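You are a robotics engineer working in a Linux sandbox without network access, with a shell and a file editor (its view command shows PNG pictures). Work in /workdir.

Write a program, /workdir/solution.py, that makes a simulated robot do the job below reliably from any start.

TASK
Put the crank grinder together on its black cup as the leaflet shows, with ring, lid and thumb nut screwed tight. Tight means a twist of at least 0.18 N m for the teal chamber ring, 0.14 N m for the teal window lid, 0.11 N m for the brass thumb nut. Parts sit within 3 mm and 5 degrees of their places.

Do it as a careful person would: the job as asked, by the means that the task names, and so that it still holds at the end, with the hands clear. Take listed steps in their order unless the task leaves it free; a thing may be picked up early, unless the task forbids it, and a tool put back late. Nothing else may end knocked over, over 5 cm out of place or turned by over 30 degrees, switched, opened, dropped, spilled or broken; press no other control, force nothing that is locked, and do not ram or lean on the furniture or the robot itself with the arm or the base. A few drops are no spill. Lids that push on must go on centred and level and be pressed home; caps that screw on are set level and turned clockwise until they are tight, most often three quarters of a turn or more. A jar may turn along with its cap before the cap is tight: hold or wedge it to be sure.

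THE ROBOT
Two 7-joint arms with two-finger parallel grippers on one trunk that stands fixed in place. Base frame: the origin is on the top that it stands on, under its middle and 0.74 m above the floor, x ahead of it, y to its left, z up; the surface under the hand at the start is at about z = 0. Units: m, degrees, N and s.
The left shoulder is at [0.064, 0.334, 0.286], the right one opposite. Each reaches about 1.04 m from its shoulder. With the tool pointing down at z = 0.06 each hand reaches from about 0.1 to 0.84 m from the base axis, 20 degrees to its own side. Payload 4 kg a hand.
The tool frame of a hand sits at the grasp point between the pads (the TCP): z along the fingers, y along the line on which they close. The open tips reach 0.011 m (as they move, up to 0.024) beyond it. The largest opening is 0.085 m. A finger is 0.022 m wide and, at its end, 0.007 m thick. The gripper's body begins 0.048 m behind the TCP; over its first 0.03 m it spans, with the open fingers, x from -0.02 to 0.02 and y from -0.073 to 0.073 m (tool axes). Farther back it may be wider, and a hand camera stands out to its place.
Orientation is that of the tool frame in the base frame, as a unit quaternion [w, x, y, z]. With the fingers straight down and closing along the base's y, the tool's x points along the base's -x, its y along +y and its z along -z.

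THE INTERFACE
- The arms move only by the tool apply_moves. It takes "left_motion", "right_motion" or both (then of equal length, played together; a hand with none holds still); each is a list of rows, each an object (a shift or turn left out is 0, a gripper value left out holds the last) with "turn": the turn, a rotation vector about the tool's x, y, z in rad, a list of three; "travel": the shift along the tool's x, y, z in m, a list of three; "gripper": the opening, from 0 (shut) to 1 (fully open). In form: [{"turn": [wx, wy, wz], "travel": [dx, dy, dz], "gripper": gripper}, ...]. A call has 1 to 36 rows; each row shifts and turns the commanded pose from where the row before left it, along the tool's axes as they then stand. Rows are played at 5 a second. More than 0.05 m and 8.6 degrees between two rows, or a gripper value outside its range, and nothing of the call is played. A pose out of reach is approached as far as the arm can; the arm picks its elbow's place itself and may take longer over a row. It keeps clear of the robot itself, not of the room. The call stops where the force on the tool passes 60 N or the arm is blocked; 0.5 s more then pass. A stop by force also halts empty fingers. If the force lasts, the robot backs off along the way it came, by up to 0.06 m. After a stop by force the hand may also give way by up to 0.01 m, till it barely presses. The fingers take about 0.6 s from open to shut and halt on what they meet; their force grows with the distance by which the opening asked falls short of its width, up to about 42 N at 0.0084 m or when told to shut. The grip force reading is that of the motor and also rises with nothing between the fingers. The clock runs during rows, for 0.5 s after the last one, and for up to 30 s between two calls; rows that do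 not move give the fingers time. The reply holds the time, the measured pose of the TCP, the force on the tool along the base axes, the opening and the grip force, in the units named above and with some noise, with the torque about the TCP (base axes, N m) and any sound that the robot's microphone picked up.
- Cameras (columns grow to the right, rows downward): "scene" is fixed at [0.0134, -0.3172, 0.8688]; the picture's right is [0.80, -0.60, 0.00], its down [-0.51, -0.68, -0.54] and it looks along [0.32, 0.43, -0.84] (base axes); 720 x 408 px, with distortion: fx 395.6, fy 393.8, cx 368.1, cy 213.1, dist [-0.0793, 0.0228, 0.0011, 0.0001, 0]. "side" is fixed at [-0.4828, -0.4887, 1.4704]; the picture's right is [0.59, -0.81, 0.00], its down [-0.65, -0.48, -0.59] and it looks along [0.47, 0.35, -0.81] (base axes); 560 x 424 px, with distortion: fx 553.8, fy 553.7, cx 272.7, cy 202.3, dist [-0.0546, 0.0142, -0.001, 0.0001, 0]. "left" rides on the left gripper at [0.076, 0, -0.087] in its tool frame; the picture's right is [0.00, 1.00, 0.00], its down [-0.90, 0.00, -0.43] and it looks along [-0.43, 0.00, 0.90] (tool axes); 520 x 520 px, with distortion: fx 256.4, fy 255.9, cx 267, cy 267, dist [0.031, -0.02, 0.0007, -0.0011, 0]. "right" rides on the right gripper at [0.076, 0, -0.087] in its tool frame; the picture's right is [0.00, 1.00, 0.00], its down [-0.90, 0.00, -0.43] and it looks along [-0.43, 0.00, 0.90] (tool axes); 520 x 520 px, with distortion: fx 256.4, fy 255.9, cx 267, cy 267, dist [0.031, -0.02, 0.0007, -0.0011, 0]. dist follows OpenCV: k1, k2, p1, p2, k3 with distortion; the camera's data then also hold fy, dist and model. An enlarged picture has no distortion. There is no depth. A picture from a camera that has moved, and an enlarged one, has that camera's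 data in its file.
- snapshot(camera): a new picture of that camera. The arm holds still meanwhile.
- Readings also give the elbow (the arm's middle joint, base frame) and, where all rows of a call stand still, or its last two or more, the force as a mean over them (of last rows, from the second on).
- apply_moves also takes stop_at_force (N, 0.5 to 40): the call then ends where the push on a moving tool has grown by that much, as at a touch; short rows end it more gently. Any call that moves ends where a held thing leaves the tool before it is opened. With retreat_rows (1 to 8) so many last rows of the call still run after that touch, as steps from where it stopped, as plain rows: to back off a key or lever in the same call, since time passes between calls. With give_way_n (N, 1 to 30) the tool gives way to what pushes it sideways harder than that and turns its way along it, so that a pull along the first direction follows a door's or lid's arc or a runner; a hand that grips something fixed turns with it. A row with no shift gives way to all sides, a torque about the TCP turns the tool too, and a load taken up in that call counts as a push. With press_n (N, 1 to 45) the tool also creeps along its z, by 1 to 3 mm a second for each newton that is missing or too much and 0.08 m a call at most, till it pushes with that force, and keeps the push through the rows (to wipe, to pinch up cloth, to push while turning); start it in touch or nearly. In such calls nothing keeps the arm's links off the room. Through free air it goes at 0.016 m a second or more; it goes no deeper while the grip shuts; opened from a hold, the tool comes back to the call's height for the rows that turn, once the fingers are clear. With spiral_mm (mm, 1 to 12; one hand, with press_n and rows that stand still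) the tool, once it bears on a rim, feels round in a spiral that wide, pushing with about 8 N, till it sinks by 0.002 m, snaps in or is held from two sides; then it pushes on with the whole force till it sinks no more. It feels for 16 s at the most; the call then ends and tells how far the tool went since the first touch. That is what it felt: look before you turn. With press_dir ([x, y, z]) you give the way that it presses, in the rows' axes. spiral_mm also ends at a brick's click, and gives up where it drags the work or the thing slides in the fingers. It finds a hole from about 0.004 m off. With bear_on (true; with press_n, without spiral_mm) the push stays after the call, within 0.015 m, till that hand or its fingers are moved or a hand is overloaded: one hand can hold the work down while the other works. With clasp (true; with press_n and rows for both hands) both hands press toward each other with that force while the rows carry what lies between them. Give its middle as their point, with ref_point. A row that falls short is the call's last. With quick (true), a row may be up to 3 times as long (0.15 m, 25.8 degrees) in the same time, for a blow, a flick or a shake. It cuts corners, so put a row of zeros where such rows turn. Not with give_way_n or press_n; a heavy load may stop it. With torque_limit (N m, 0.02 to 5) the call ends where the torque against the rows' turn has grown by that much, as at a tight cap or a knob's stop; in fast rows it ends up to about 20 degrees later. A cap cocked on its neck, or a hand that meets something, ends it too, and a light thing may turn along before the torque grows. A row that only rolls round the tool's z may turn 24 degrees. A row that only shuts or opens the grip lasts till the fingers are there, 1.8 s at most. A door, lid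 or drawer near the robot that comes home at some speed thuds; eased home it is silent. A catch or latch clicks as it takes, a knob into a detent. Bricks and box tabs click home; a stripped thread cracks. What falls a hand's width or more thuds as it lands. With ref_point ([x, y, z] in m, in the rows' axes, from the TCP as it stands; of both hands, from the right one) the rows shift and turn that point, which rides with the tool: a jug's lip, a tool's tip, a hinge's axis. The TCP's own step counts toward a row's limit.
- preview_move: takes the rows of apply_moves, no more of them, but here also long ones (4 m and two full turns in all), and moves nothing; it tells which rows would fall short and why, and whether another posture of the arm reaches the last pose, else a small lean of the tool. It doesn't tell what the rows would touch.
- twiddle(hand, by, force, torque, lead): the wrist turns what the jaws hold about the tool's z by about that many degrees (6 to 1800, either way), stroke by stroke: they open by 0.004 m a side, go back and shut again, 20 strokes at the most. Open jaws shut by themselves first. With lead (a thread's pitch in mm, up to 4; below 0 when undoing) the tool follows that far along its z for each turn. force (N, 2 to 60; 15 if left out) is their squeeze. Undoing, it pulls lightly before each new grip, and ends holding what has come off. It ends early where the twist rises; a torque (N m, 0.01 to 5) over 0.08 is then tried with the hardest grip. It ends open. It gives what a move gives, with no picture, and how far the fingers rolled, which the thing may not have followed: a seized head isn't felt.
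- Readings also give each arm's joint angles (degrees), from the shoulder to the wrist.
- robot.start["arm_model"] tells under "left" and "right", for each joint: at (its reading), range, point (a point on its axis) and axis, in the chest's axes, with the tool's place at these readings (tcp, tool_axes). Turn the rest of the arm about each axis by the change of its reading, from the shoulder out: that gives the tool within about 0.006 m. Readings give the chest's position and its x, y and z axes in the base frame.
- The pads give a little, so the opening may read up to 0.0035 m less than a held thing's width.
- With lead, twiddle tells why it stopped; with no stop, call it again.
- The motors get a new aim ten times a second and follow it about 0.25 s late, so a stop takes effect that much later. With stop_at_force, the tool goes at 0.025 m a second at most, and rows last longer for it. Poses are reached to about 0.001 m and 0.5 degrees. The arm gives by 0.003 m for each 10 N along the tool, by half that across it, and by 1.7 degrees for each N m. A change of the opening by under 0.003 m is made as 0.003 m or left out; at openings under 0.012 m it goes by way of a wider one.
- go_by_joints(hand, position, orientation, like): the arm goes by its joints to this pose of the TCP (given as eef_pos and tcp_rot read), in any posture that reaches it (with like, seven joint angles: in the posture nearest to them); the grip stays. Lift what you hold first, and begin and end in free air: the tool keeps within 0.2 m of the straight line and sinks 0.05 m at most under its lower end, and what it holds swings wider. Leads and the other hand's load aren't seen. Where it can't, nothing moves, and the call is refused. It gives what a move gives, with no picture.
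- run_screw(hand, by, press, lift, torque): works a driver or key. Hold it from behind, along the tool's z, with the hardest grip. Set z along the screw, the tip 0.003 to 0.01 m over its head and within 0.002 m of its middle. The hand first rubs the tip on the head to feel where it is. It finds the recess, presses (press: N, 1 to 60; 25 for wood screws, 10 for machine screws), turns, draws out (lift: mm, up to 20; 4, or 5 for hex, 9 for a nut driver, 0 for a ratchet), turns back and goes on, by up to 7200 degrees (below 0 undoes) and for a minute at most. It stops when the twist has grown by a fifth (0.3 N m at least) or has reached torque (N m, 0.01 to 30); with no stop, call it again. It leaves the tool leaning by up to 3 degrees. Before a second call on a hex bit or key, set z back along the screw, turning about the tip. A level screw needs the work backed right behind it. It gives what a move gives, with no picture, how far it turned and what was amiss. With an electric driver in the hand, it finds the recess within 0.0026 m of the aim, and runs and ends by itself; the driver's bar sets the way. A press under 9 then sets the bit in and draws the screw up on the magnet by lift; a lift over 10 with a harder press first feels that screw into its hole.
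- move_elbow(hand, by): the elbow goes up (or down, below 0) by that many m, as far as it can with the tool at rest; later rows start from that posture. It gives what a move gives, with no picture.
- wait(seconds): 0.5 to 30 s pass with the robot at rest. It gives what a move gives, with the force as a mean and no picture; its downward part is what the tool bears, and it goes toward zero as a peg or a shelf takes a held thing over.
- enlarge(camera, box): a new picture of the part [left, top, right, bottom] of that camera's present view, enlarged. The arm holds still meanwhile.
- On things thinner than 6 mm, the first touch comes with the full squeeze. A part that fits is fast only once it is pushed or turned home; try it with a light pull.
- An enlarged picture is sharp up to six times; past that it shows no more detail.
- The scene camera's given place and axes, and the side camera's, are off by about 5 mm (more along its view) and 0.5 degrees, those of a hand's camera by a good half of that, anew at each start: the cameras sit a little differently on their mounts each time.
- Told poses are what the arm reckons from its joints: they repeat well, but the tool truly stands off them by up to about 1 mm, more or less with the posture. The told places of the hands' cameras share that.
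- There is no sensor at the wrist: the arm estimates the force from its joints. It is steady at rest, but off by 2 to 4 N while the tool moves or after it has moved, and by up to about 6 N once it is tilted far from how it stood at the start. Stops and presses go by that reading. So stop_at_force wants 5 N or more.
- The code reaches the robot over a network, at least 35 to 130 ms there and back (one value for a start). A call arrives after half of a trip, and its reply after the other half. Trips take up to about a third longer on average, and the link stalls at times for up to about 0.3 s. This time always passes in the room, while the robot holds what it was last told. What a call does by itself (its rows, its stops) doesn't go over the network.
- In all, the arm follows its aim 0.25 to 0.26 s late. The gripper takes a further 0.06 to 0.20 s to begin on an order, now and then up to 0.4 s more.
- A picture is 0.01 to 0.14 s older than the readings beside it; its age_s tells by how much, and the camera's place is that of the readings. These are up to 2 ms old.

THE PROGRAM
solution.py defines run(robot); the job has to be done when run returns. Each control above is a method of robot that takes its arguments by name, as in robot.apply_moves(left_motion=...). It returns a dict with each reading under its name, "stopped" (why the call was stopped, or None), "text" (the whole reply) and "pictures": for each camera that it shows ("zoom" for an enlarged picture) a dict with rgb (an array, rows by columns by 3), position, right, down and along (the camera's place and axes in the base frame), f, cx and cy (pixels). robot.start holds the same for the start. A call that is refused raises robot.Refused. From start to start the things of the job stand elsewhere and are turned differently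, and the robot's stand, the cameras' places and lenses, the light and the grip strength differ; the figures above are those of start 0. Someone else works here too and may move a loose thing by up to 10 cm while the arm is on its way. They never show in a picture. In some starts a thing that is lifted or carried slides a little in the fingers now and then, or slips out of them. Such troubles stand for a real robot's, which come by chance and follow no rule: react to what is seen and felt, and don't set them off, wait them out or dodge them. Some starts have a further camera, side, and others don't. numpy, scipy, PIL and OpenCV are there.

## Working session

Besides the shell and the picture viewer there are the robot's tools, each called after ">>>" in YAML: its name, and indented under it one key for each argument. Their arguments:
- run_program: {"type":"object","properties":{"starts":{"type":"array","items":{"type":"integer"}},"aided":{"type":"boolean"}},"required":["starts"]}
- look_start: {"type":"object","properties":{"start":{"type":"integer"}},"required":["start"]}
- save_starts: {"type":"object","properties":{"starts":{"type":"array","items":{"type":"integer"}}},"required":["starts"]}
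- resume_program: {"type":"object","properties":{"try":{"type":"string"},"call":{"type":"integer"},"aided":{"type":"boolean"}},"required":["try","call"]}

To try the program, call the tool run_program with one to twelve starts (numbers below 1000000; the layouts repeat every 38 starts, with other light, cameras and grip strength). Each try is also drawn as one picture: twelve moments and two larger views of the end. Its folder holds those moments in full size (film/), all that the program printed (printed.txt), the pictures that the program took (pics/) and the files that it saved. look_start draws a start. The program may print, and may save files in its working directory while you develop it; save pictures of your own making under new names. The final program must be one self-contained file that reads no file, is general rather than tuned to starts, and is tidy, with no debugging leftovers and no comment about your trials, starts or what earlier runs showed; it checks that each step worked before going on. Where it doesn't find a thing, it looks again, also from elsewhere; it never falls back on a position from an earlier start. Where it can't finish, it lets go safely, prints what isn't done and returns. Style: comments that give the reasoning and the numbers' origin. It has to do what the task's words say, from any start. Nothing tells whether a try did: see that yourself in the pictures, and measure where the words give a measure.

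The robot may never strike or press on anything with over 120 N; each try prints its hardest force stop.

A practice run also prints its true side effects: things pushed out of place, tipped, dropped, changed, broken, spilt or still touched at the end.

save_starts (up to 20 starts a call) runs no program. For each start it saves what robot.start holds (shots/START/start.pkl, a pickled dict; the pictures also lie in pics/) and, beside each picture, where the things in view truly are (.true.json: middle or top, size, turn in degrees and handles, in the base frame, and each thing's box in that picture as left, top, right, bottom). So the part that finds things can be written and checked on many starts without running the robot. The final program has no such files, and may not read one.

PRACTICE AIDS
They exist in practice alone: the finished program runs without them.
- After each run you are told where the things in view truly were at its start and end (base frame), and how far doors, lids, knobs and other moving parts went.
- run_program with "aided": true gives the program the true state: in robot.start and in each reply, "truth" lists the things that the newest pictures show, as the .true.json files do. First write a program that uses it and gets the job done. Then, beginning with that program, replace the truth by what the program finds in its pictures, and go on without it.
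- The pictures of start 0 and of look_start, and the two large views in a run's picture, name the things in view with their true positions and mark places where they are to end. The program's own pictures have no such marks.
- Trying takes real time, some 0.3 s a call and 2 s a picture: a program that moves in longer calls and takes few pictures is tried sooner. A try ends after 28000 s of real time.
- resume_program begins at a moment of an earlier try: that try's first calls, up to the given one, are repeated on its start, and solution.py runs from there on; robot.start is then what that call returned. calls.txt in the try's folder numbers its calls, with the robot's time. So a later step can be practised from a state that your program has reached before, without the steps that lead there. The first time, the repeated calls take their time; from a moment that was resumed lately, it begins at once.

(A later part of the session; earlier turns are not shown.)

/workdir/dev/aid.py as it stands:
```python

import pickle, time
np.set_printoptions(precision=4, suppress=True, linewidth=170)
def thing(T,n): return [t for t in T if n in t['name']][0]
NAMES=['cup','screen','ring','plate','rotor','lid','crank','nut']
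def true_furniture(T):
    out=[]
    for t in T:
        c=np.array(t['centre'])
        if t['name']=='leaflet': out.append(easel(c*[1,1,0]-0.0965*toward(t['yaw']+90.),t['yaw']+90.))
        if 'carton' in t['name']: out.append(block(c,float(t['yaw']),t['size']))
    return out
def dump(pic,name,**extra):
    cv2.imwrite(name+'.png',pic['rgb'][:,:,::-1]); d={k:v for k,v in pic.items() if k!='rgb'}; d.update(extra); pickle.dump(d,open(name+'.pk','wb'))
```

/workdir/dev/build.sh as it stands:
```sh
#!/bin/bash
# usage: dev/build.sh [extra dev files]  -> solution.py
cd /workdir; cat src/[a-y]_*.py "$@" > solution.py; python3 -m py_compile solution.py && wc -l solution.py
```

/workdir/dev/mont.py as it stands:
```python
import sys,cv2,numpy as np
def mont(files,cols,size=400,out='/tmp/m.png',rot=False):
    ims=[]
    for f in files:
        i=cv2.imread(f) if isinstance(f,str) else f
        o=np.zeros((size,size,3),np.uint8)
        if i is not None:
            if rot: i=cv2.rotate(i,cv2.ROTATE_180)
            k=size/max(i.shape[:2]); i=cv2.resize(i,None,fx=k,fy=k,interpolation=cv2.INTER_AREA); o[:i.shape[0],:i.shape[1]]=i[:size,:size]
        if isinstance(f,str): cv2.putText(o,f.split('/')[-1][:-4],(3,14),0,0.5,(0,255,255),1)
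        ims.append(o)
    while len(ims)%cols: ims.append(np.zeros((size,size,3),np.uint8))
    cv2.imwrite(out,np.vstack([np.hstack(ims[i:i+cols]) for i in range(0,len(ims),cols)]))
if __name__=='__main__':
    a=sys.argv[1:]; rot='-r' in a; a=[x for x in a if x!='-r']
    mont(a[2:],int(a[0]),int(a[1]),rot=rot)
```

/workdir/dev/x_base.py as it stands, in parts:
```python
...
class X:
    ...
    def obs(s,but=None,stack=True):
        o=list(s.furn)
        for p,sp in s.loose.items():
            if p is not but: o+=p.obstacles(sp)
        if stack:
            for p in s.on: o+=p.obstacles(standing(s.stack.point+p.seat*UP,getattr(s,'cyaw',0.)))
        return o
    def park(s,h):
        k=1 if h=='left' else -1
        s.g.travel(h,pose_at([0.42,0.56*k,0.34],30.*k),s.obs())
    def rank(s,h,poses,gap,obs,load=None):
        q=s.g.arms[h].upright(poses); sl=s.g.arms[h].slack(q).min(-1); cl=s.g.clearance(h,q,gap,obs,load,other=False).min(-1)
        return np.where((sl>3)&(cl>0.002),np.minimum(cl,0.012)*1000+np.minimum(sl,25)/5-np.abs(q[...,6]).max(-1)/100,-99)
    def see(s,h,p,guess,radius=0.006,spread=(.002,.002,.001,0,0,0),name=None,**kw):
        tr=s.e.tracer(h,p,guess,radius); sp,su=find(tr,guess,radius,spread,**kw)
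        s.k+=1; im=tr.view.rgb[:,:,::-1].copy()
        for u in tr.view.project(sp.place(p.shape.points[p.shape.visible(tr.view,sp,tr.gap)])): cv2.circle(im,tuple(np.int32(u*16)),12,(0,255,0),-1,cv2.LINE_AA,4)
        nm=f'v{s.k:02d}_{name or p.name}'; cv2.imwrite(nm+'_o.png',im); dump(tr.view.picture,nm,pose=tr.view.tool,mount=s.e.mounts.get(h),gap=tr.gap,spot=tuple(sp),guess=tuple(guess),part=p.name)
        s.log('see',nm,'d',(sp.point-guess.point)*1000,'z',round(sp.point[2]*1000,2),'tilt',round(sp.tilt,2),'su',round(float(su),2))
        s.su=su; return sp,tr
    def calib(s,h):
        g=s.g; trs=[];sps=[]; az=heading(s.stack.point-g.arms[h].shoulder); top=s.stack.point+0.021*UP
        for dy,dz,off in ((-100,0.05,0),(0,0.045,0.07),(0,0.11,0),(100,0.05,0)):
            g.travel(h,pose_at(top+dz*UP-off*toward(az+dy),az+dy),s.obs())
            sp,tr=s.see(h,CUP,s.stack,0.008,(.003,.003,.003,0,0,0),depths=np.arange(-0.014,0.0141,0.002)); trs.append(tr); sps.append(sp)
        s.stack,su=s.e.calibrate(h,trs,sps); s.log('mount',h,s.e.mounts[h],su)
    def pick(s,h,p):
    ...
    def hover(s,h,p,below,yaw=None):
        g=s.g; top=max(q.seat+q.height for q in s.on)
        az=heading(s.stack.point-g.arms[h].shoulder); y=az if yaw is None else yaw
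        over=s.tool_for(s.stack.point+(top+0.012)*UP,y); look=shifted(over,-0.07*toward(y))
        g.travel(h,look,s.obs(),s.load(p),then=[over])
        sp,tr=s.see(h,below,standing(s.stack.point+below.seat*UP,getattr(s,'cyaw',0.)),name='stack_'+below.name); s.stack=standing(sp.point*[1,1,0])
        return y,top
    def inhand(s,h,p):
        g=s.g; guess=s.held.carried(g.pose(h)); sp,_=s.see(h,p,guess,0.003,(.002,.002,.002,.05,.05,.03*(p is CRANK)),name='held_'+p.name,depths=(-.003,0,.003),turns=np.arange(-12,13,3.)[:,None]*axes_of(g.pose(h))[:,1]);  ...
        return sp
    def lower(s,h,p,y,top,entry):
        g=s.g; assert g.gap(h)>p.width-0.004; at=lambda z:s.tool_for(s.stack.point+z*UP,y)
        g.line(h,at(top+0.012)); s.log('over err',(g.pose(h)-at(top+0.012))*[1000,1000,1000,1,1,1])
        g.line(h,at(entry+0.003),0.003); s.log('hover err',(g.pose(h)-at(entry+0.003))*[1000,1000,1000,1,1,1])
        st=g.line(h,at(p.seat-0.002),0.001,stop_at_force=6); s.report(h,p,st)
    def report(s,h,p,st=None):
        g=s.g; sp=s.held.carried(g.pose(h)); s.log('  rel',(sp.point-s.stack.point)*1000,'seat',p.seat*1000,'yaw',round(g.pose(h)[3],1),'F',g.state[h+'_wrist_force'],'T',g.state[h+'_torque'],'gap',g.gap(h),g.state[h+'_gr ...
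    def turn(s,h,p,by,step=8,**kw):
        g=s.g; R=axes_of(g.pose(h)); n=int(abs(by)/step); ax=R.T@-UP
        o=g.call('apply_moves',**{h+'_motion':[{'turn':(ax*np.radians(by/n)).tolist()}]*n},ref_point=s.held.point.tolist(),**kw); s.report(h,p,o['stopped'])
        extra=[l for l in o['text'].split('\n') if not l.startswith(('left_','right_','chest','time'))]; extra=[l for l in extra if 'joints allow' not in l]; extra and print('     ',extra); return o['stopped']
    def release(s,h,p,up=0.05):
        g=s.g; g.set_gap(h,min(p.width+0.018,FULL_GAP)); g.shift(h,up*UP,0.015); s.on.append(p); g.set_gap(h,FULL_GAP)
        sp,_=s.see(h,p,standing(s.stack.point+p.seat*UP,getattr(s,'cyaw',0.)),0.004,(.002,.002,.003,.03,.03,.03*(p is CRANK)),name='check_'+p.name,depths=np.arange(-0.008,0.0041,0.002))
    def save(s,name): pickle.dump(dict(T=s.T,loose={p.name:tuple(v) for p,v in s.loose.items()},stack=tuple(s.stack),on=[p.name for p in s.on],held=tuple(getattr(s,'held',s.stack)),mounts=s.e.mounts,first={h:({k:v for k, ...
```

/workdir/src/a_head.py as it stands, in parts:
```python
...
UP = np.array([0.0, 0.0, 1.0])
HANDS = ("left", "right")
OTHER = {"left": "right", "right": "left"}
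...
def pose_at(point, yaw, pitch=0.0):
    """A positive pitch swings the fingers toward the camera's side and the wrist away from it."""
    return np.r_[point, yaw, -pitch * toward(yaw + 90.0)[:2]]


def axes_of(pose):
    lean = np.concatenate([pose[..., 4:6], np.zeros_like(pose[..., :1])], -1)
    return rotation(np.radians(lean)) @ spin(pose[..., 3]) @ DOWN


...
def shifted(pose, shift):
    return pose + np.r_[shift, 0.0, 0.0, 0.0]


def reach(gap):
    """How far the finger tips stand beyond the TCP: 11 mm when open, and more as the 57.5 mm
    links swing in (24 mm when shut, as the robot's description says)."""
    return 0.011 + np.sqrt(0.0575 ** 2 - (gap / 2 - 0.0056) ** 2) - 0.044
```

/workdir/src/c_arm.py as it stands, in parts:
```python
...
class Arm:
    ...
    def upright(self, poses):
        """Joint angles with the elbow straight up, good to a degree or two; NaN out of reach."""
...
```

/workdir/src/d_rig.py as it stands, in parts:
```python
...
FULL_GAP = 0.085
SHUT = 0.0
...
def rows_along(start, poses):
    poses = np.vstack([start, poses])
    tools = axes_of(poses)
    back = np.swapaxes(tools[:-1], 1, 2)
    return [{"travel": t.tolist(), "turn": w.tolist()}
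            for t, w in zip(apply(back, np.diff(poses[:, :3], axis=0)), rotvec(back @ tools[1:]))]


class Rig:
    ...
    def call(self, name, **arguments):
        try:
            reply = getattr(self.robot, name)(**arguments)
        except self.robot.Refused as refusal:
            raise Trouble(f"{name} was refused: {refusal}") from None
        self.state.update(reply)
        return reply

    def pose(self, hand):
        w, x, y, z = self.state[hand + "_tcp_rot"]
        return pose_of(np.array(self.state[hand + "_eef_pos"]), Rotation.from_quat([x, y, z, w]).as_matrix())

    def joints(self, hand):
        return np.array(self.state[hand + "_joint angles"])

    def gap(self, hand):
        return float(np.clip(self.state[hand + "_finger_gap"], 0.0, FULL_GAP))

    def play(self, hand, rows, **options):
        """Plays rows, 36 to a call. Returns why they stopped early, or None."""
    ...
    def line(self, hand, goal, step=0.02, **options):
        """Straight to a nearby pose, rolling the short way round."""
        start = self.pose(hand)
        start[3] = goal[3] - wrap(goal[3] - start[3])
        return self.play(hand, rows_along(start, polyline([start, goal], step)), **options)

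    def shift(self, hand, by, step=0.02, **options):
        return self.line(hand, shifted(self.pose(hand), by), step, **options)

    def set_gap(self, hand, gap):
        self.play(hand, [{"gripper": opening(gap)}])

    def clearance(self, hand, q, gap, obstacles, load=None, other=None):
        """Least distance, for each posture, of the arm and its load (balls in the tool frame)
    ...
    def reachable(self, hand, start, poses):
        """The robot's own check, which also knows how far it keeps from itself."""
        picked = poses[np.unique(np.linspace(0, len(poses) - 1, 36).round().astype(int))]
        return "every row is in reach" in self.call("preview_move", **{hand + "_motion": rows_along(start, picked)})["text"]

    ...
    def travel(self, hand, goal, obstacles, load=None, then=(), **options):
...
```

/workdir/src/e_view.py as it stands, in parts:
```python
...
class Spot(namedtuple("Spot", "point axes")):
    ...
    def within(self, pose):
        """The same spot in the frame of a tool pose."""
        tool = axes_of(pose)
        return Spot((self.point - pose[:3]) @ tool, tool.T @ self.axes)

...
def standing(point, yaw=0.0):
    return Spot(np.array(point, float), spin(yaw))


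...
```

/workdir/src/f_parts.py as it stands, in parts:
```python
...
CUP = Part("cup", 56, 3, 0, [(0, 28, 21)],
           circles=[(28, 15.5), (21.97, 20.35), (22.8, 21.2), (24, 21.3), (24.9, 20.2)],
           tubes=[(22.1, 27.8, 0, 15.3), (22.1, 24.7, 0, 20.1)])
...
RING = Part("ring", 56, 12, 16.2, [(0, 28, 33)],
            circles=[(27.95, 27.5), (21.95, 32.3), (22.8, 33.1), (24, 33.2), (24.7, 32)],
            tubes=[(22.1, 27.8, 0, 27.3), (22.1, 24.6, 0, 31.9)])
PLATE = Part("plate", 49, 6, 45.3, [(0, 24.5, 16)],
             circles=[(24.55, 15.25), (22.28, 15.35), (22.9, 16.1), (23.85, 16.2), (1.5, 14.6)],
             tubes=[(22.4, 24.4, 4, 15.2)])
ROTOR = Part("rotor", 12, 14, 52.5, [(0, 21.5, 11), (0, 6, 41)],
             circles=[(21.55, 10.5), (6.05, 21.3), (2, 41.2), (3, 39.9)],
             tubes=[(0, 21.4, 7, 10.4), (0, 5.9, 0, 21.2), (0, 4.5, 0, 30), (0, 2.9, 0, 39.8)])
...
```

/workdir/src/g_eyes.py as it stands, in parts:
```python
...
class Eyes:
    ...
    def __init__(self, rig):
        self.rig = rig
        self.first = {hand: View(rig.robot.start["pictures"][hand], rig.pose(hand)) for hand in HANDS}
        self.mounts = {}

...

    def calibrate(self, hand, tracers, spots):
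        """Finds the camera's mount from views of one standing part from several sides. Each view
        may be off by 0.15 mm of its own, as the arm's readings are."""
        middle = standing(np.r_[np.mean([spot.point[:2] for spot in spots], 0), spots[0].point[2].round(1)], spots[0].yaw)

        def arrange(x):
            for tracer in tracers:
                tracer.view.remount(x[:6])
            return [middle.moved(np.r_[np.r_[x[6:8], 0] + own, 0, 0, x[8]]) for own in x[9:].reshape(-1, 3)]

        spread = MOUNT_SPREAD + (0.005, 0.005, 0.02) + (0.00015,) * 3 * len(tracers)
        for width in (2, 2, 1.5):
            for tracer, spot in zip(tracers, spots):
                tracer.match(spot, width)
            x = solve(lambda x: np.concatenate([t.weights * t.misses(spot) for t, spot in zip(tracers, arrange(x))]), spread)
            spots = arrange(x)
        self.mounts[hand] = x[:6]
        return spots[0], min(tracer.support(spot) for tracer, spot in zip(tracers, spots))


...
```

```bash
cd /workdir; cat runs/012_start4/printed.txt | cut -c1-260 | head -14
```

```text
[86.2]   rel [ 2.9044 -2.4787 17.8167] seat 16.2 yaw 161.2 F [1.3, 1.6, 15.0] T [-0.3, 0.28, -0.14] gap 0.055 24.9  [('cup', -73.0, 0.011), ('ring', 107.0, 0.035)]
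[87.8]   rel [ 2.9876 -2.3641 17.7152] seat 16.2 yaw 161.2 F [1.2, 1.2, 14.8] T [0.23, -0.07, -0.08] gap 0.055 25.3 wait [('cup', -73.0, 0.011), ('ring', 107.0, 0.035)]
[88.6]   rel [ 2.7246 -2.0552 17.7167] seat 16.2 yaw 161.4 F [0.1, 1.1, 12.7] T [-0.22, 0.09, -0.06] gap 0.055 25.6 up2 [('cup', -73.0, 0.011), ('ring', 107.0, 0.035)]
[89.4]   rel [ 2.6872 -2.0654 17.7152] seat 16.2 yaw 161.4 F [1.5, 1.7, 10.4] T [-0.25, 0.09, -0.08] gap 0.055 25.6 up2 [('cup', -73.0, 0.011), ('ring', 107.0, 0.035)]
[90.2]   rel [ 2.5872 -2.0654 17.7152] seat 16.2 yaw 161.4 F [2.4, 0.0, 5.7] T [-0.24, 0.14, -0.08] gap 0.055 25.4 up2 [('cup', -73.0, 0.011), ('ring', 107.0, 0.035)]
[91.7]   rel [ 2.5246 -1.9552 17.6167] seat 16.2 yaw 161.4 F [0.9, 0.7, 0.1] T [-0.09, 0.11, -0.11] gap 0.0704 0.1 open [('cup', -73.0, 0.011), ('ring', 107.0, 0.035)]
[96.3]   rel [ 0.6592  0.355  13.6166] seat 16.2 yaw 81.2 F [2.2, -0.7, 0.2] T [0.03, 0.31, -0.07] gap 0.0704 0.0 back [('cup', -73.0, 0.011), ('ring', 107.0, 0.035)]
[96.3] see v01_ring d [-0.756   0.2933 -0.0071] z 17.99 tilt 0.0 su 0.83
[97.5]   rel [ 2.8126 -1.1079 18.819 ] seat 16.2 yaw 81.0 F [1.6, -0.8, -0.9] T [-0.02, 0.21, -0.19] gap 0.0704 0.1 centred [('cup', -73.0, 0.011), ('ring', 107.0, 0.035)]
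[99.0]   rel [ 0.      0.     17.9929] seat 16.2 yaw 81.0 F [1.8, -0.8, -0.7] T [-0.02, 0.25, -0.19] gap 0.056 25.6 shut [('cup', -73.0, 0.011), ('ring', 107.0, 0.035)]
[100.6]   rel [ 0.      0.     17.9929] seat 16.2 yaw 81.0 F [1.9, -0.9, -0.7] T [-0.03, 0.22, -0.17] gap 0.056 26.0 wait [('cup', -73.0, 0.011), ('ring', 107.0, 0.035)]
[101.4]   rel [ 0.     -0.1    17.9929] seat 16.2 yaw 81.0 F [1.1, -0.4, 1.9] T [-0.03, 0.28, -0.19] gap 0.056 25.6 down1 [('cup', -73.0, 0.011), ('ring', 107.0, 0.035)]
[102.2]   rel [ 0.1    -0.2    17.9929] seat 16.2 yaw 81.0 F [1.1, 0.0, 3.6] T [0.01, 0.31, -0.21] gap 0.056 26.1 down1 [('cup', -73.0, 0.011), ('ring', 107.0, 0.035)]
[103.0]   rel [ 0.0505 -0.2422 17.993 ] seat 16.2 yaw 81.0 F [0.4, 0.3, 5.3] T [0.04, 0.16, -0.19] gap 0.056 25.9 down1 [('cup', -73.0, 0.011), ('ring', 107.0, 0.035)]
```

```bash
cd /workdir; grep -h "grip_force\|gap" runs/004_start0/printed.txt runs/005_start0/printed.txt | head -8 | cut -c1-200; tail -3 runs/012_start4/calls.txt
python3 - <<'E'
s=open('/workdir/dev/x_base.py').read()
s=s.replace("    def release(","""    def regrip(s,h,p,z,back=280,tip=None):
        g=s.g; g.set_gap(h,p.width+0.014)
        if back: g.play(h,[{'turn':[0,0,-np.radians(20)]}]*int(back/20))
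        sp,_=s.see(h,p,standing(np.r_[g.pose(h)[:2],z]),0.004)
        for i in range(2): g.line(h,pose_at(sp.point+((tip or p.tip)+reach(p.width))*UP,g.pose(h)[3]),0.003)
        g.set_gap(h,SHUT); s.held=sp.within(g.pose(h)); s.stack=standing(sp.point*[1,1,0]); s.report(h,p,'shut')
    def release(""")
open('/workdir/dev/x_base.py','w').write(s)
E
cat > dev/e7.py <<'E'
def run(robot):
    s=X(robot,'/workdir/runs/010_start4/st.pk'); g=s.g; h='left'
    g.play(h,[{'travel':[0,0,-0.002]}]); s.regrip(h,RING,0.017,tip=0.014)
    g.call('snapshot',camera='side')
    g.play(h,[{'travel':[0,0,0.001]}]*7); s.report(h,RING,'down')
    for i in range(8):
        st=s.turn(h,RING,24,step=4)
    for k in range(4):
        g.play(h,[{'travel':[0,0,0.001]}]*3); s.report(h,RING,'down')
        for i in range(2): st=s.turn(h,RING,10,step=2)
    s.inhand(h,RING); s.report(h,RING)
E
dev/build.sh dev/aid.py dev/x_base.py dev/e7.py
```

```text
screen gap 0.0488 41.6 [0.7, 1.2, 0.2] [0.3827 0.4212 0.0267]
rotor gap 0.0 34.1 [0.6, 1.0, 0.5] [0.3261 0.3045 0.0901]
lid gap 0.0553 41.7 [-1.0, -0.1, -0.8] [0.353  0.0762 0.028 ]
nut gap 0.0196 41.9 [0.2, 1.5, 0.1] [0.242  0.0744 0.0271]
cup gap 0.0553 41.5 [0.3, -1.2, 0.8] [0.3547 0.2432 0.0243]
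ring gap 0.0 31.4 [1.2, 1.9, 0.9] [0.2587 0.024  0.0926]
plate gap 0.0488 41.4 [0.5, -1.1, 0.2] [ 0.4126 -0.1209  0.0281]
crank gap 0.0 30.5 [-0.5, -2.9, -2.4] [ 0.1914 -0.1503  0.0402]
83 117.3 s apply_moves
84 119.5 s apply_moves
85 119.6 s enlarge
820 solution.py
```

>>> resume_program:
  try: "012_start4"
  call: 85
  aided: true

```text
start 4: the program ran to its end; ended at 165 s after 30 calls; force stops 0; side effects: gr ring is still touched; picture: runs/013_start4/film.png
truly, at the start (base frame, m): black catch cup middle [0.415, -0.105, 0.011], turned -65.0 degrees; gold sifting screen middle [0.531, 0.26, 0.006], turned -34.0 degrees; red toothed plate middle [0.439, -0.29, 0.008], turned -92.0 degrees; purple rotor middle [0.214, 0.134, 0.021], turned 147.0 degrees; grinder crank middle [0.42, 0.067, 0.015], turned 21.0 degrees; teal chamber ring middle [0.42, -0.008, 0.017], turned -93.0 degrees; teal window lid middle [0.436, 0.239, 0.011], turned -13.0 degrees; brass thumb nut middle [0.376, 0.167, 0.006], turned -44.0 degrees; stock carton middle [0.4, -0.47, 0.045], turned -87.0 degrees; leaflet middle [0.699, 0.03, 0.133], turned -90.0 degrees
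truly, at the end (base frame, m): black catch cup middle [0.421, -0.11, 0.011], turned 171.0 degrees; gold sifting screen middle [0.42, -0.111, 0.023], turned 161.0 degrees; red toothed plate middle [0.439, -0.29, 0.008], turned -92.0 degrees; purple rotor middle [0.214, 0.134, 0.021], turned 147.0 degrees; grinder crank middle [0.42, 0.067, 0.015], turned 21.0 degrees; teal chamber ring middle [0.421, -0.11, 0.033], turned -88.0 degrees; teal window lid middle [0.436, 0.239, 0.011], turned -13.0 degrees; brass thumb nut middle [0.376, 0.167, 0.006], turned -44.0 degrees; leaflet middle [0.699, 0.03, 0.133], turned -90.0 degrees; stock carton middle [0.4, -0.47, 0.045], turned -87.0 degrees
0, 0.011), ('ring', 16.0, 0.033)]
[146.5]   rel [ 0.7576 -1.3104 13.1453] seat 16.2 yaw -110.6 F [1.2, 1.7, 6.2] T [-0.06, 0.06, -0.16] gap 0.055 25.0  [('cup', -115.0, 0.011), ('ring', -8.0, 0.033)]
[147.7]   rel [ 0.7576 -1.3116 13.1453] seat 16.2 yaw -110.7 F [0.3, 1.9, 11.3] T [-0.09, 0.03, -0.15] gap 0.055 24.4 down [('cup', -116.0, 0.011), ('ring', -8.0, 0.033)]
[149.3]   rel [ 1.5656 -1.9439 13.0444] seat 16.2 yaw -120.7 F [2.2, -1.1, 12.0] T [0.29, 0.34, -0.11] gap 0.055 25.2  [('cup', -122.0, 0.011), ('ring', -18.0, 0.033)]
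[150.9]   rel [ 1.1638 -2.4175 12.9459] seat 16.2 yaw -130.5 F [1.5, -0.8, 10.5] T [0.2, 0.16, -0.07] gap 0.055 24.8  [('cup', -131.0, 0.011), ('ring', -28.0, 0.033)]
[152.2]   rel [ 1.1338 -2.3567 12.944 ] seat 16.2 yaw -130.6 F [-0.2, -0.3, 15.3] T [0.26, 0.2, -0.1] gap 0.055 24.8 down [('cup', -131.0, 0.011), ('ring', -28.0, 0.033)]
[153.8]   rel [ 1.6965 -3.2967 13.0459] seat 16.2 yaw -140.4 F [0.1, 1.2, 14.2] T [-0.09, 0.25, -0.03] gap 0.055 24.5  [('cup', -140.0, 0.011), ('ring', -38.0, 0.033)]
[155.4]   rel [ 1.0295 -3.5861 13.0452] seat 16.2 yaw -150.5 F [-0.4, 1.1, 15.8] T [-0.01, 0.19, 0.01] gap 0.055 24.6  [('cup', -150.0, 0.011), ('ring', -48.0, 0.033)]
[156.6]   rel [ 1.1435 -3.656  12.9474] seat 16.2 yaw -150.7 F [-1.8, 1.9, 20.4] T [0.1, 0.26, -0.07] gap 0.055 24.5 down [('cup', -150.0, 0.011), ('ring', -48.0, 0.033)]
[158.2]   rel [ 1.9548 -4.1221 12.8514] seat 16.2 yaw -160.3 F [0.9, 0.3, 20.5] T [0.1, 0.3, 0.14] gap 0.055 24.9  [('cup', -159.0, 0.011), ('ring', -58.0, 0.033)]
[159.9]   rel [ 2.4344 -4.0169 12.5533] seat 16.2 yaw -170.5 F [-1.7, 0.7, 20.3] T [-0.05, 0.02, 0.03] gap 0.055 25.1  [('cup', -169.0, 0.011), ('ring', -68.0, 0.033)]
[161.1]   rel [ 2.3887 -4.0604 12.55  ] seat 16.2 yaw -170.6 F [-1.9, 2.4, 23.6] T [-0.05, 0.07, -0.04] gap 0.055 24.9 down [('cup', -169.0, 0.011), ('ring', -68.0, 0.033)]
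[162.7]   rel [ 2.3255 -4.4154 12.3517] seat 16.2 yaw 179.5 F [-0.9, 0.0, 23.5] T [0.04, 0.03, -0.02] gap 0.055 25.2  [('cup', -179.0, 0.011), ('ring', -78.0, 0.033)]
[164.6]   rel [ 2.3779 -4.6538 12.3528] seat 16.2 yaw 169.4 F [0.7, 1.2, 21.6] T [0.01, 0.29, 0.12] gap 0.055 24.4  [('cup', 171.0, 0.011), ('ring', -88.0, 0.033)]
[164.6] see v02_held_ring d [0.0423 1.4031 3.9095] z 16.26 tilt 0.21 su 0.82
[164.6] held [-0.197   0.2383 30.6363]
[164.6]   rel [ 2.4202 -3.2507 16.2623] seat 16.2 yaw 169.4 F [0.7, 1.2, 21.6] T [0.01, 0.29, 0.12] gap 0.055 24.4  [('cup', 171.0, 0.011), ('ring', -88.0, 0.033)]
```

```bash
cd /workdir; cat runs/013_start4/printed.txt | cut -c1-260 | head -12
```

```text
[126.3] see v01_ring d [ 0.3228  0.1438 -0.5516] z 16.45 tilt 0.0 su 0.84
[129.7]   rel [ 0.      0.     16.4484] seat 16.2 yaw 81.1 F [1.8, 1.5, -1.1] T [-0.16, 0.31, -0.08] gap 0.0557 26.0 shut [('cup', -95.0, 0.011), ('ring', -172.0, 0.034)]
[131.8]   rel [ 0.1857 -0.6982 14.8503] seat 16.2 yaw 81.2 F [1.1, 2.7, 9.6] T [-0.18, 0.43, -0.01] gap 0.055 25.9 down [('cup', -95.0, 0.011), ('ring', -174.0, 0.034)]
[133.6]   rel [ 0.1571 -0.1393 13.7509] seat 16.2 yaw 57.4 F [1.6, 1.9, 8.9] T [-0.02, 0.31, -0.08] gap 0.055 25.3  [('cup', -96.0, 0.011), ('ring', 160.0, 0.033)]
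[135.4]   rel [ 0.4388  0.1482 13.6498] seat 16.2 yaw 33.4 F [0.6, 2.3, 8.2] T [-0.11, 0.16, -0.16] gap 0.055 24.9  [('cup', -96.0, 0.011), ('ring', 136.0, 0.033)]
[137.3]   rel [ 0.9435  0.3257 13.5461] seat 16.2 yaw 9.2 F [0.2, 1.8, 8.5] T [0.03, 0.07, -0.01] gap 0.055 24.7  [('cup', -96.0, 0.011), ('ring', 112.0, 0.033)]
[139.2]   rel [ 1.3521 -0.2659 13.6481] seat 16.2 yaw -14.8 F [1.4, 0.7, 8.6] T [0.26, 0.22, -0.01] gap 0.055 24.9  [('cup', -99.0, 0.011), ('ring', 88.0, 0.033)]
[141.0]   rel [ 0.0134 -1.2334 13.6427] seat 16.2 yaw -39.0 F [0.4, 0.1, 6.8] T [-0.15, 0.12, -0.02] gap 0.055 24.6  [('cup', -106.0, 0.011), ('ring', 64.0, 0.033)]
[142.8]   rel [ 0.2662 -1.371  13.4481] seat 16.2 yaw -62.8 F [2.2, 0.7, 6.0] T [-0.36, 0.25, -0.08] gap 0.055 24.2  [('cup', -108.0, 0.011), ('ring', 40.0, 0.033)]
[144.7]   rel [ 0.2945 -1.648  13.2435] seat 16.2 yaw -87.1 F [0.9, 0.4, 7.5] T [-0.04, 0.15, -0.13] gap 0.055 24.8  [('cup', -113.0, 0.011), ('ring', 16.0, 0.033)]
[146.5]   rel [ 0.7576 -1.3104 13.1453] seat 16.2 yaw -110.6 F [1.2, 1.7, 6.2] T [-0.06, 0.06, -0.16] gap 0.055 25.0  [('cup', -115.0, 0.011), ('ring', -8.0, 0.033)]
[147.7]   rel [ 0.7576 -1.3116 13.1453] seat 16.2 yaw -110.7 F [0.3, 1.9, 11.3] T [-0.09, 0.03, -0.15] gap 0.055 24.4 down [('cup', -116.0, 0.011), ('ring', -8.0, 0.033)]
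```

```bash
cd /workdir
tail -2 runs/013_start4/calls.txt
python3 - <<'E'
s=open('/workdir/dev/x_base.py').read()
s=s.replace("    def release(","""    def side(s,point,yaw,pitch,width,inset=0.010):
        p=pose_at(point,yaw,pitch); return shifted(p,-(reach(width)-inset)*axes_of(p)[:,2])
    def two(s,p,hz):
        g=s.g; res=[]; obs=s.obs(stack=False)
        grid=[(y,th,L) for y in np.arange(0,360,10.) for th in (70,80,90) for L in (0.015,0.03,0.045,0.06,0.08,0.11)]
        grips=np.array([s.side(s.stack.point+(L+hz)*UP,y,th,0.056) for y,th,L in grid]); back=grips.copy(); back[:,:3]-=0.06*axes_of(grips)[:,:,2]
        for B in HANDS:
            A=OTHER[B]; sc=s.rank(B,np.stack([grips,back],1),FULL_GAP,obs); sc=sc-100*np.array(grid)[:,2]
            for i in np.argsort(-sc)[:12]:
                if sc[i]<-50: break
                y,th,L=grid[i]; ys=np.arange(0,360,15.); P=np.array([[pose_at(s.stack.point+(L+p.seat+p.tip+reach(0.056))*UP,a+d) for d in (20,0,-20)] for a in ys])
                sa=s.rank(A,P,0.07,obs); mut=g.clearance(A,g.arms[A].upright(P),0.07,[],other=(g.arms[B].upright(grips[i]),FULL_GAP))
                mut=mut.min(1); tot=sc[i]+sa+np.minimum(mut,0.02)*1000-99*(mut<0.003); j=tot.argmax(); res.append((round(tot[j],1),B,grid[i],ys[j],round(mut[j],4),grips[i],back[i]))
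        res.sort(key=lambda r:-r[0])
        for r in res[:8]: print(r[:5])
        return res[0]
    def release(""")
open('/workdir/dev/x_base.py','w').write(s)
E
cat > dev/e7.py <<'E'
def run(robot):
    s=X(robot,'/workdir/runs/010_start4/st.pk'); g=s.g; h='left'
    g.play(h,[{'travel':[0,0,-0.003]}]*4); s.release(h,RING); 
    sp,_=s.see(h,RING,standing(np.r_[g.pose(h)[:2],RING.seat])); s.stack=standing(sp.point*[1,1,0])
    s.park(h)
    _,B,(y,th,L),ya,_,grip,back=s.two(RING,0.002); A=OTHER[B]
    at=pose_at(s.stack.point+(RING.seat+RING.tip+reach(0.056))*UP,ya+20)
    g.travel(B,back,s.obs(),then=[grip]); print(g.joints(B))
    g.travel(A,shifted(at,0.04*UP),s.obs()); g.line(A,at,0.01); g.line(A,at); g.set_gap(A,SHUT); s.held=standing(s.stack.point+RING.seat*UP).within(g.pose(A))
    g.shift(A,L*UP,0.01); s.report(A,RING)
    print(g.call('preview_move',**{B+'_motion':rows_along(g.pose(B),grip[None])})['text'][:300])
    print(g.line(B,grip,0.01)); g.line(B,grip); print((g.pose(B)-grip)); g.set_gap(B,SHUT); s.report(A,RING); print(g.gap(B),g.state[B+'_wrist_force'])
    for c in ('side',B): o=g.call('snapshot',camera=c); dump(o['pictures'][c],'hold_'+c)
    s.save('st.pk'); print(A,B)
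    for i in range(14):
        st=s.turn(A,RING,2,step=1); print('      B',g.state[B+'_torque'],round(g.pose(B)[3],2))
E
dev/build.sh dev/aid.py dev/x_base.py dev/e7.py
```

```text
114 164.6 s apply_moves
115 164.7 s enlarge
841 solution.py
```

>>> resume_program:
  try: "013_start4"
  call: 115
  aided: true

```text
start 4: the program ran to its end; ended at 215 s after 36 calls; force stops 0; side effects: gr cup is still touched; gr ring is still touched; picture: runs/014_start4/film.png
truly, at the start (base frame, m): black catch cup middle [0.415, -0.105, 0.011], turned -65.0 degrees; gold sifting screen middle [0.531, 0.26, 0.006], turned -34.0 degrees; red toothed plate middle [0.439, -0.29, 0.008], turned -92.0 degrees; purple rotor middle [0.214, 0.134, 0.021], turned 147.0 degrees; grinder crank middle [0.42, 0.067, 0.015], turned 21.0 degrees; teal chamber ring middle [0.42, -0.008, 0.017], turned -93.0 degrees; teal window lid middle [0.436, 0.239, 0.011], turned -13.0 degrees; brass thumb nut middle [0.376, 0.167, 0.006], turned -44.0 degrees; stock carton middle [0.4, -0.47, 0.045], turned -87.0 degrees; leaflet middle [0.699, 0.03, 0.133], turned -90.0 degrees
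truly, at the end (base frame, m): black catch cup middle [0.419, -0.108, 0.04], turned 165.0 degrees; gold sifting screen middle [0.419, -0.109, 0.052], turned 155.0 degrees; red toothed plate middle [0.439, -0.29, 0.008], turned -92.0 degrees; purple rotor middle [0.214, 0.134, 0.021], turned 147.0 degrees; grinder crank middle [0.42, 0.067, 0.015], turned 21.0 degrees; teal chamber ring middle [0.419, -0.108, 0.062], turned -100.0 degrees; teal window lid middle [0.436, 0.239, 0.011], turned -13.0 degrees; brass thumb nut middle [0.376, 0.167, 0.006], turned -44.0 degrees; leaflet middle [0.699, 0.03, 0.133], turned -90.0 degrees; stock carton middle [0.4, -0.47, 0.045], turned -87.0 degrees
6] gap 0.056 25.6  [('cup', 167.0, 0.04), ('ring', -92.0, 0.063)]
      B [-0.15, 0.5, -0.13] -70.6
[203.8]   rel [-0.5701 -0.2593 46.0005] seat 16.2 yaw -90.4 F [-1.1, 0.0, -3.1] T [0.09, -0.08, 0.19] gap 0.056 25.7  [('cup', 167.0, 0.04), ('ring', -94.0, 0.063)]
      B [-0.24, 0.46, -0.19] -70.6
[204.8]   rel [-0.4549 -0.2508 45.9015] seat 16.2 yaw -92.4 F [-0.3, 0.0, -1.7] T [0.09, 0.1, 0.29] gap 0.056 25.9  [('cup', 166.0, 0.04), ('ring', -96.0, 0.063)]
      B [-0.21, 0.51, -0.3] -70.68
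[205.8]   rel [-0.4303 -0.2301 45.7029] seat 16.2 yaw -94.6 F [-0.4, -0.8, -1.7] T [0.18, 0.11, 0.23] gap 0.056 25.8  [('cup', 166.0, 0.04), ('ring', -96.0, 0.062)]
      B [-0.17, 0.46, -0.18] -70.68
[206.8]   rel [-0.4257 -0.6088 46.0004] seat 16.2 yaw -96.9 F [0.9, 0.0, -1.7] T [-0.03, 0.25, 0.15] gap 0.056 26.0  [('cup', 166.0, 0.04), ('ring', -96.0, 0.062)]
      B [-0.04, 0.47, -0.09] -70.49
[207.8]   rel [-0.3544 -0.0458 45.9015] seat 16.2 yaw -98.8 F [0.0, -1.0, -1.1] T [0.1, 0.07, 0.16] gap 0.056 25.6  [('cup', 166.0, 0.04), ('ring', -96.0, 0.062)]
      B [-0.1, 0.45, -0.08] -70.49
[208.9]   rel [-0.4373 -0.2303 45.9015] seat 16.2 yaw -100.9 F [0.1, 1.7, -1.1] T [-0.17, 0.1, 0.13] gap 0.0557 25.7  [('cup', 166.0, 0.04), ('ring', -96.0, 0.062)]
      B [-0.03, 0.46, 0.08] -70.29
[209.9]   rel [-0.3798 -0.067  46.2003] seat 16.2 yaw -102.9 F [1.0, 0.9, -1.8] T [-0.11, 0.09, 0.01] gap 0.0557 25.3  [('cup', 167.0, 0.04), ('ring', -96.0, 0.062)]
      B [-0.11, 0.39, 0.16] -70.1
[210.9]   rel [-0.4051 -0.2039 45.9014] seat 16.2 yaw -104.7 F [0.3, 0.6, -0.6] T [-0.07, 0.01, 0.02] gap 0.055 24.5  [('cup', 167.0, 0.04), ('ring', -96.0, 0.062)]
      B [-0.06, 0.41, 0.18] -70.1
[211.9]   rel [-0.4916 -0.2939 46.4014] seat 16.2 yaw -106.3 F [0.7, 0.6, 0.6] T [-0.09, 0.05, 0.33] gap 0.055 24.4  [('cup', 166.0, 0.04), ('ring', -96.0, 0.063)]
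      B [-0.14, 0.41, -0.17] -70.6
[212.9]   rel [-0.4317 -0.1317 45.9001] seat 16.2 yaw -108.7 F [0.2, -0.9, 0.3] T [0.13, -0.04, 0.43] gap 0.0547 24.1  [('cup', 166.0, 0.04), ('ring', -98.0, 0.062)]
      B [-0.14, 0.41, -0.29] -70.91
[213.9]   rel [-0.3662  0.0133 46.0001] seat 16.2 yaw -110.1 F [0.4, -1.1, -0.2] T [0.11, 0.08, 0.5] gap 0.0547 24.0  [('cup', 165.0, 0.04), ('ring', -99.0, 0.062)]
      B [-0.12, 0.38, -0.33] -70.91
[214.9]   rel [-0.4823 -0.022  46.0012] seat 16.2 yaw -112.3 F [-0.2, 0.2, -0.8] T [-0.11, 0.02, 0.56] gap 0.055 24.6  [('cup', 165.0, 0.04), ('ring', -100.0, 0.062)]
      B [-0.1, 0.51, -0.41] -71.11
```

```bash
cd /workdir; cat runs/014_start4/printed.txt | cut -c1-260 | head -32
```

```text
[170.2] see v01_check_ring d [ 3.9139 -1.6673 -0.1316] z 16.07 tilt 0.07 su 0.86
[170.2] see v02_ring d [ 0.676  -1.3421 -0.1514] z 16.05 tilt 0.0 su 0.86
(np.float64(-75.2), 'right', (np.float64(290.0), 70, 0.03), np.float64(255.0), np.float64(-0.0032))
(np.float64(-76.0), 'left', (np.float64(10.0), 70, 0.03), np.float64(45.0), np.float64(-0.004))
(np.float64(-76.2), 'right', (np.float64(280.0), 70, 0.03), np.float64(315.0), np.float64(-0.003))
(np.float64(-76.5), 'right', (np.float64(310.0), 70, 0.03), np.float64(345.0), np.float64(-0.0033))
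(np.float64(-76.6), 'right', (np.float64(300.0), 70, 0.03), np.float64(330.0), np.float64(-0.0044))
(np.float64(-76.7), 'right', (np.float64(350.0), 70, 0.03), np.float64(315.0), np.float64(-0.0043))
(np.float64(-76.8), 'right', (np.float64(290.0), 70, 0.045), np.float64(255.0), np.float64(-0.0032))
(np.float64(-77.2), 'left', (np.float64(10.0), 70, 0.045), np.float64(45.0), np.float64(-0.004))
[  78.4   75.4   24.9   66.8   22.8   92.2 -140.3]
[195.3]   rel [ 0.4  0.  46. ] seat 16.2 yaw -84.7 F [2.4, 0.7, -2.6] T [-0.05, 0.35, -0.25] gap 0.056 25.2  [('cup', 171.0, 0.04), ('ring', -88.0, 0.063)]
every row is in reach
None
[   0.0001   -0.0002   -0.0005 -359.984    -0.1826   -0.2363]
[200.5]   rel [-0.0921 -0.2042 46.0016] seat 16.2 yaw -84.7 F [0.9, -1.2, -2.7] T [0.18, 0.29, -0.21] gap 0.056 25.8  [('cup', 171.0, 0.04), ('ring', -88.0, 0.063)]
0.0557 [2.1, -3.1, -0.8]
left right
[201.8]   rel [-0.4514 -0.2475 45.7004] seat 16.2 yaw -86.2 F [0.4, -0.6, -1.3] T [0.1, 0.3, 0.08] gap 0.056 26.0  [('cup', 169.0, 0.04), ('ring', -90.0, 0.062)]
      B [-0.09, 0.41, -0.02] -70.49
[202.8]   rel [-0.3297 -0.2372 46.1028] seat 16.2 yaw -88.5 F [-0.6, 0.6, -2.3] T [0.1, 0.22, 0.16] gap 0.056 25.6  [('cup', 167.0, 0.04), ('ring', -92.0, 0.063)]
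      B [-0.15, 0.5, -0.13] -70.6
[203.8]   rel [-0.5701 -0.2593 46.0005] seat 16.2 yaw -90.4 F [-1.1, 0.0, -3.1] T [0.09, -0.08, 0.19] gap 0.056 25.7  [('cup', 167.0, 0.04), ('ring', -94.0, 0.063)]
      B [-0.24, 0.46, -0.19] -70.6
[204.8]   rel [-0.4549 -0.2508 45.9015] seat 16.2 yaw -92.4 F [-0.3, 0.0, -1.7] T [0.09, 0.1, 0.29] gap 0.056 25.9  [('cup', 166.0, 0.04), ('ring', -96.0, 0.063)]
      B [-0.21, 0.51, -0.3] -70.68
[205.8]   rel [-0.4303 -0.2301 45.7029] seat 16.2 yaw -94.6 F [-0.4, -0.8, -1.7] T [0.18, 0.11, 0.23] gap 0.056 25.8  [('cup', 166.0, 0.04), ('ring', -96.0, 0.062)]
      B [-0.17, 0.46, -0.18] -70.68
[206.8]   rel [-0.4257 -0.6088 46.0004] seat 16.2 yaw -96.9 F [0.9, 0.0, -1.7] T [-0.03, 0.25, 0.15] gap 0.056 26.0  [('cup', 166.0, 0.04), ('ring', -96.0, 0.062)]
      B [-0.04, 0.47, -0.09] -70.49
[207.8]   rel [-0.3544 -0.0458 45.9015] seat 16.2 yaw -98.8 F [0.0, -1.0, -1.1] T [0.1, 0.07, 0.16] gap 0.056 25.6  [('cup', 166.0, 0.04), ('ring', -96.0, 0.062)]
      B [-0.1, 0.45, -0.08] -70.49
```

```bash
cd /workdir; ls runs/014_start4 runs/014_start4/film; python3 dev/mont.py 2 800 runs/014_start4/hold_side.png runs/014_start4/hold_right.png
```

```text
runs/014_start4:
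calls.txt
film
film.png
hold_right.pk
hold_right.png
hold_side.pk
hold_side.png
pics
printed.txt
solution.py
st.pk
v01_check_ring.pk
v01_check_ring.png
v01_check_ring_o.png
v02_ring.pk
v02_ring.png
v02_ring_o.png

runs/014_start4/film:
00_120s.png
01_126s.png
02_134s.png
03_141s.png
04_149s.png
05_158s.png
06_168s.png
07_177s.png
08_190s.png
09_200s.png
10_212s.png
11_215s.png
```

View /workdir/runs/014_start4/film.png

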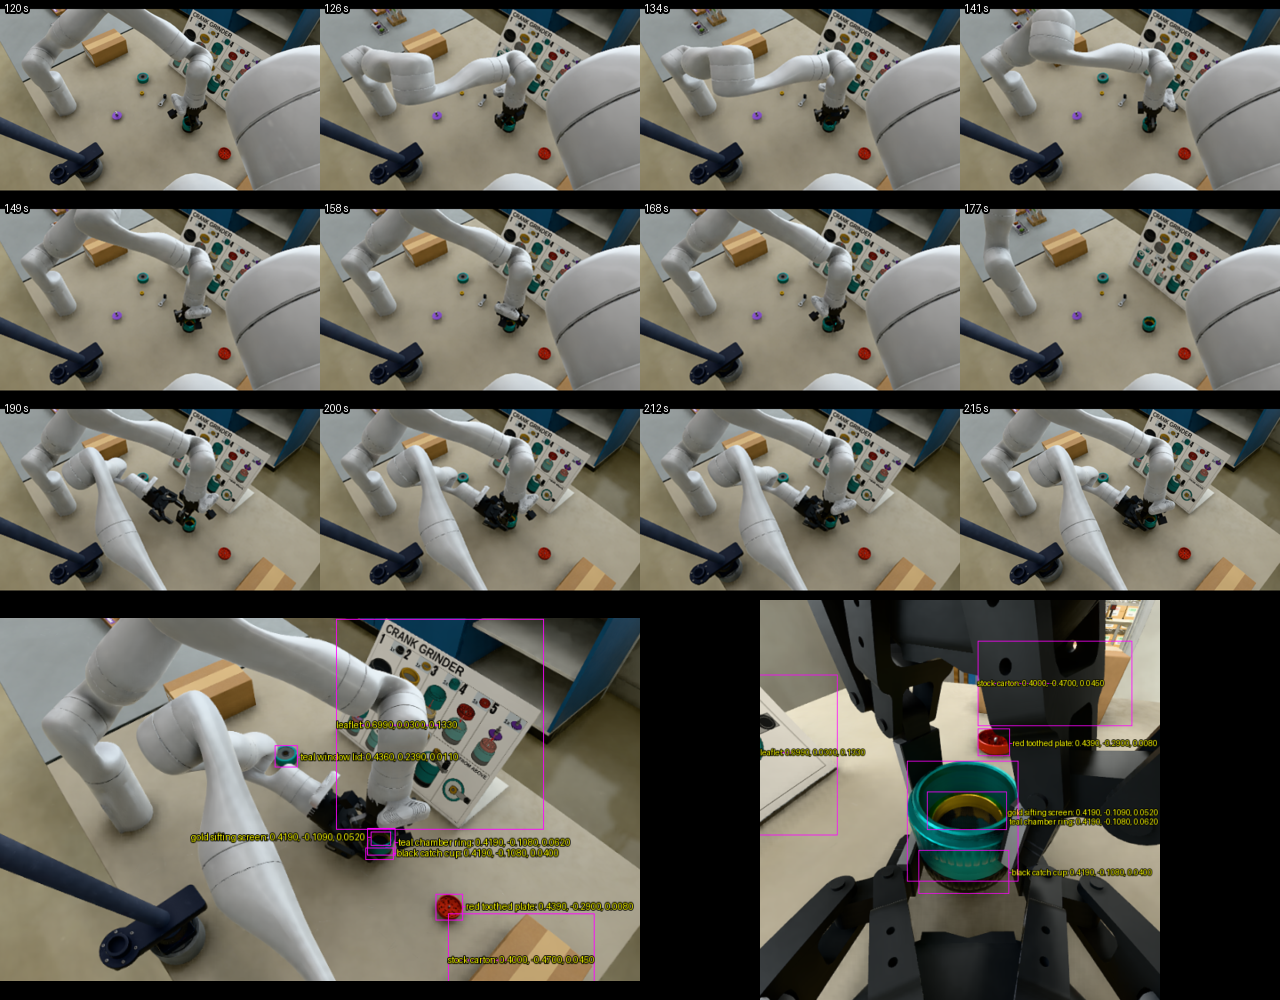

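```bash
cd /workdir
tail -1 runs/014_start4/calls.txt
python3 - <<'E'
s=open('/workdir/dev/x_base.py').read()
s=s.replace("top=s.stack.point+0.021*UP","P=s.on[-1]; top=s.stack.point+(P.seat+P.height)*UP")
s=s.replace("s.see(h,CUP,s.stack,0.008","s.see(h,P,standing(s.stack.point+P.seat*UP),0.008")
s=s.replace("s.stack,su=s.e.calibrate(h,trs,sps);","sps[0]=standing(np.r_[sps[0].point[:2],sps[0].point[2]]); sp,su=s.e.calibrate(h,trs,sps,P.seat); s.stack=standing(sp.point*[1,1,0]);")
open('/workdir/dev/x_base.py','w').write(s)
s=open('/workdir/src/g_eyes.py').read()
s=s.replace("def calibrate(self, hand, tracers, spots):","def calibrate(self, hand, tracers, spots, height=0.0):").replace("spots[0].point[2].round(1)]","height]")
open('/workdir/src/g_eyes.py','w').write(s)
E
cat > dev/e7.py <<'E'
def run(robot):
    s=X(robot,'/workdir/runs/014_start4/st.pk'); g=s.g; A,B='left','right'
    g.set_gap(B,FULL_GAP); g.play(B,[{'travel':[0,0,-0.015]}]*5)
    st=g.shift(A,-0.025*UP,0.005); st=g.shift(A,-0.008*UP,0.001,stop_at_force=6); s.report(A,RING,st); g.set_gap(A,0.075); g.shift(A,0.05*UP)
    s.park(A); s.park(B)
    h='right'; s.calib(h)
    s.pick(h,PLATE); s.inhand(h,PLATE); y,top=s.hover(h,PLATE,RING); s.inhand(h,PLATE); s.lower(h,PLATE,y,top,0.0493); s.release(h,PLATE)
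    s.pick(h,ROTOR); s.inhand(h,ROTOR); y,top=s.hover(h,ROTOR,PLATE); s.inhand(h,ROTOR); s.lower(h,ROTOR,y,top,0.061); s.release(h,ROTOR)
    s.save('st.pk'); print([t for t in g.call('snapshot',camera=h)['truth'] if t['centre'][2]>0.03])
E
dev/build.sh dev/aid.py dev/x_base.py dev/e7.py
```

```text
151 214.9 s apply_moves
834 solution.py
```

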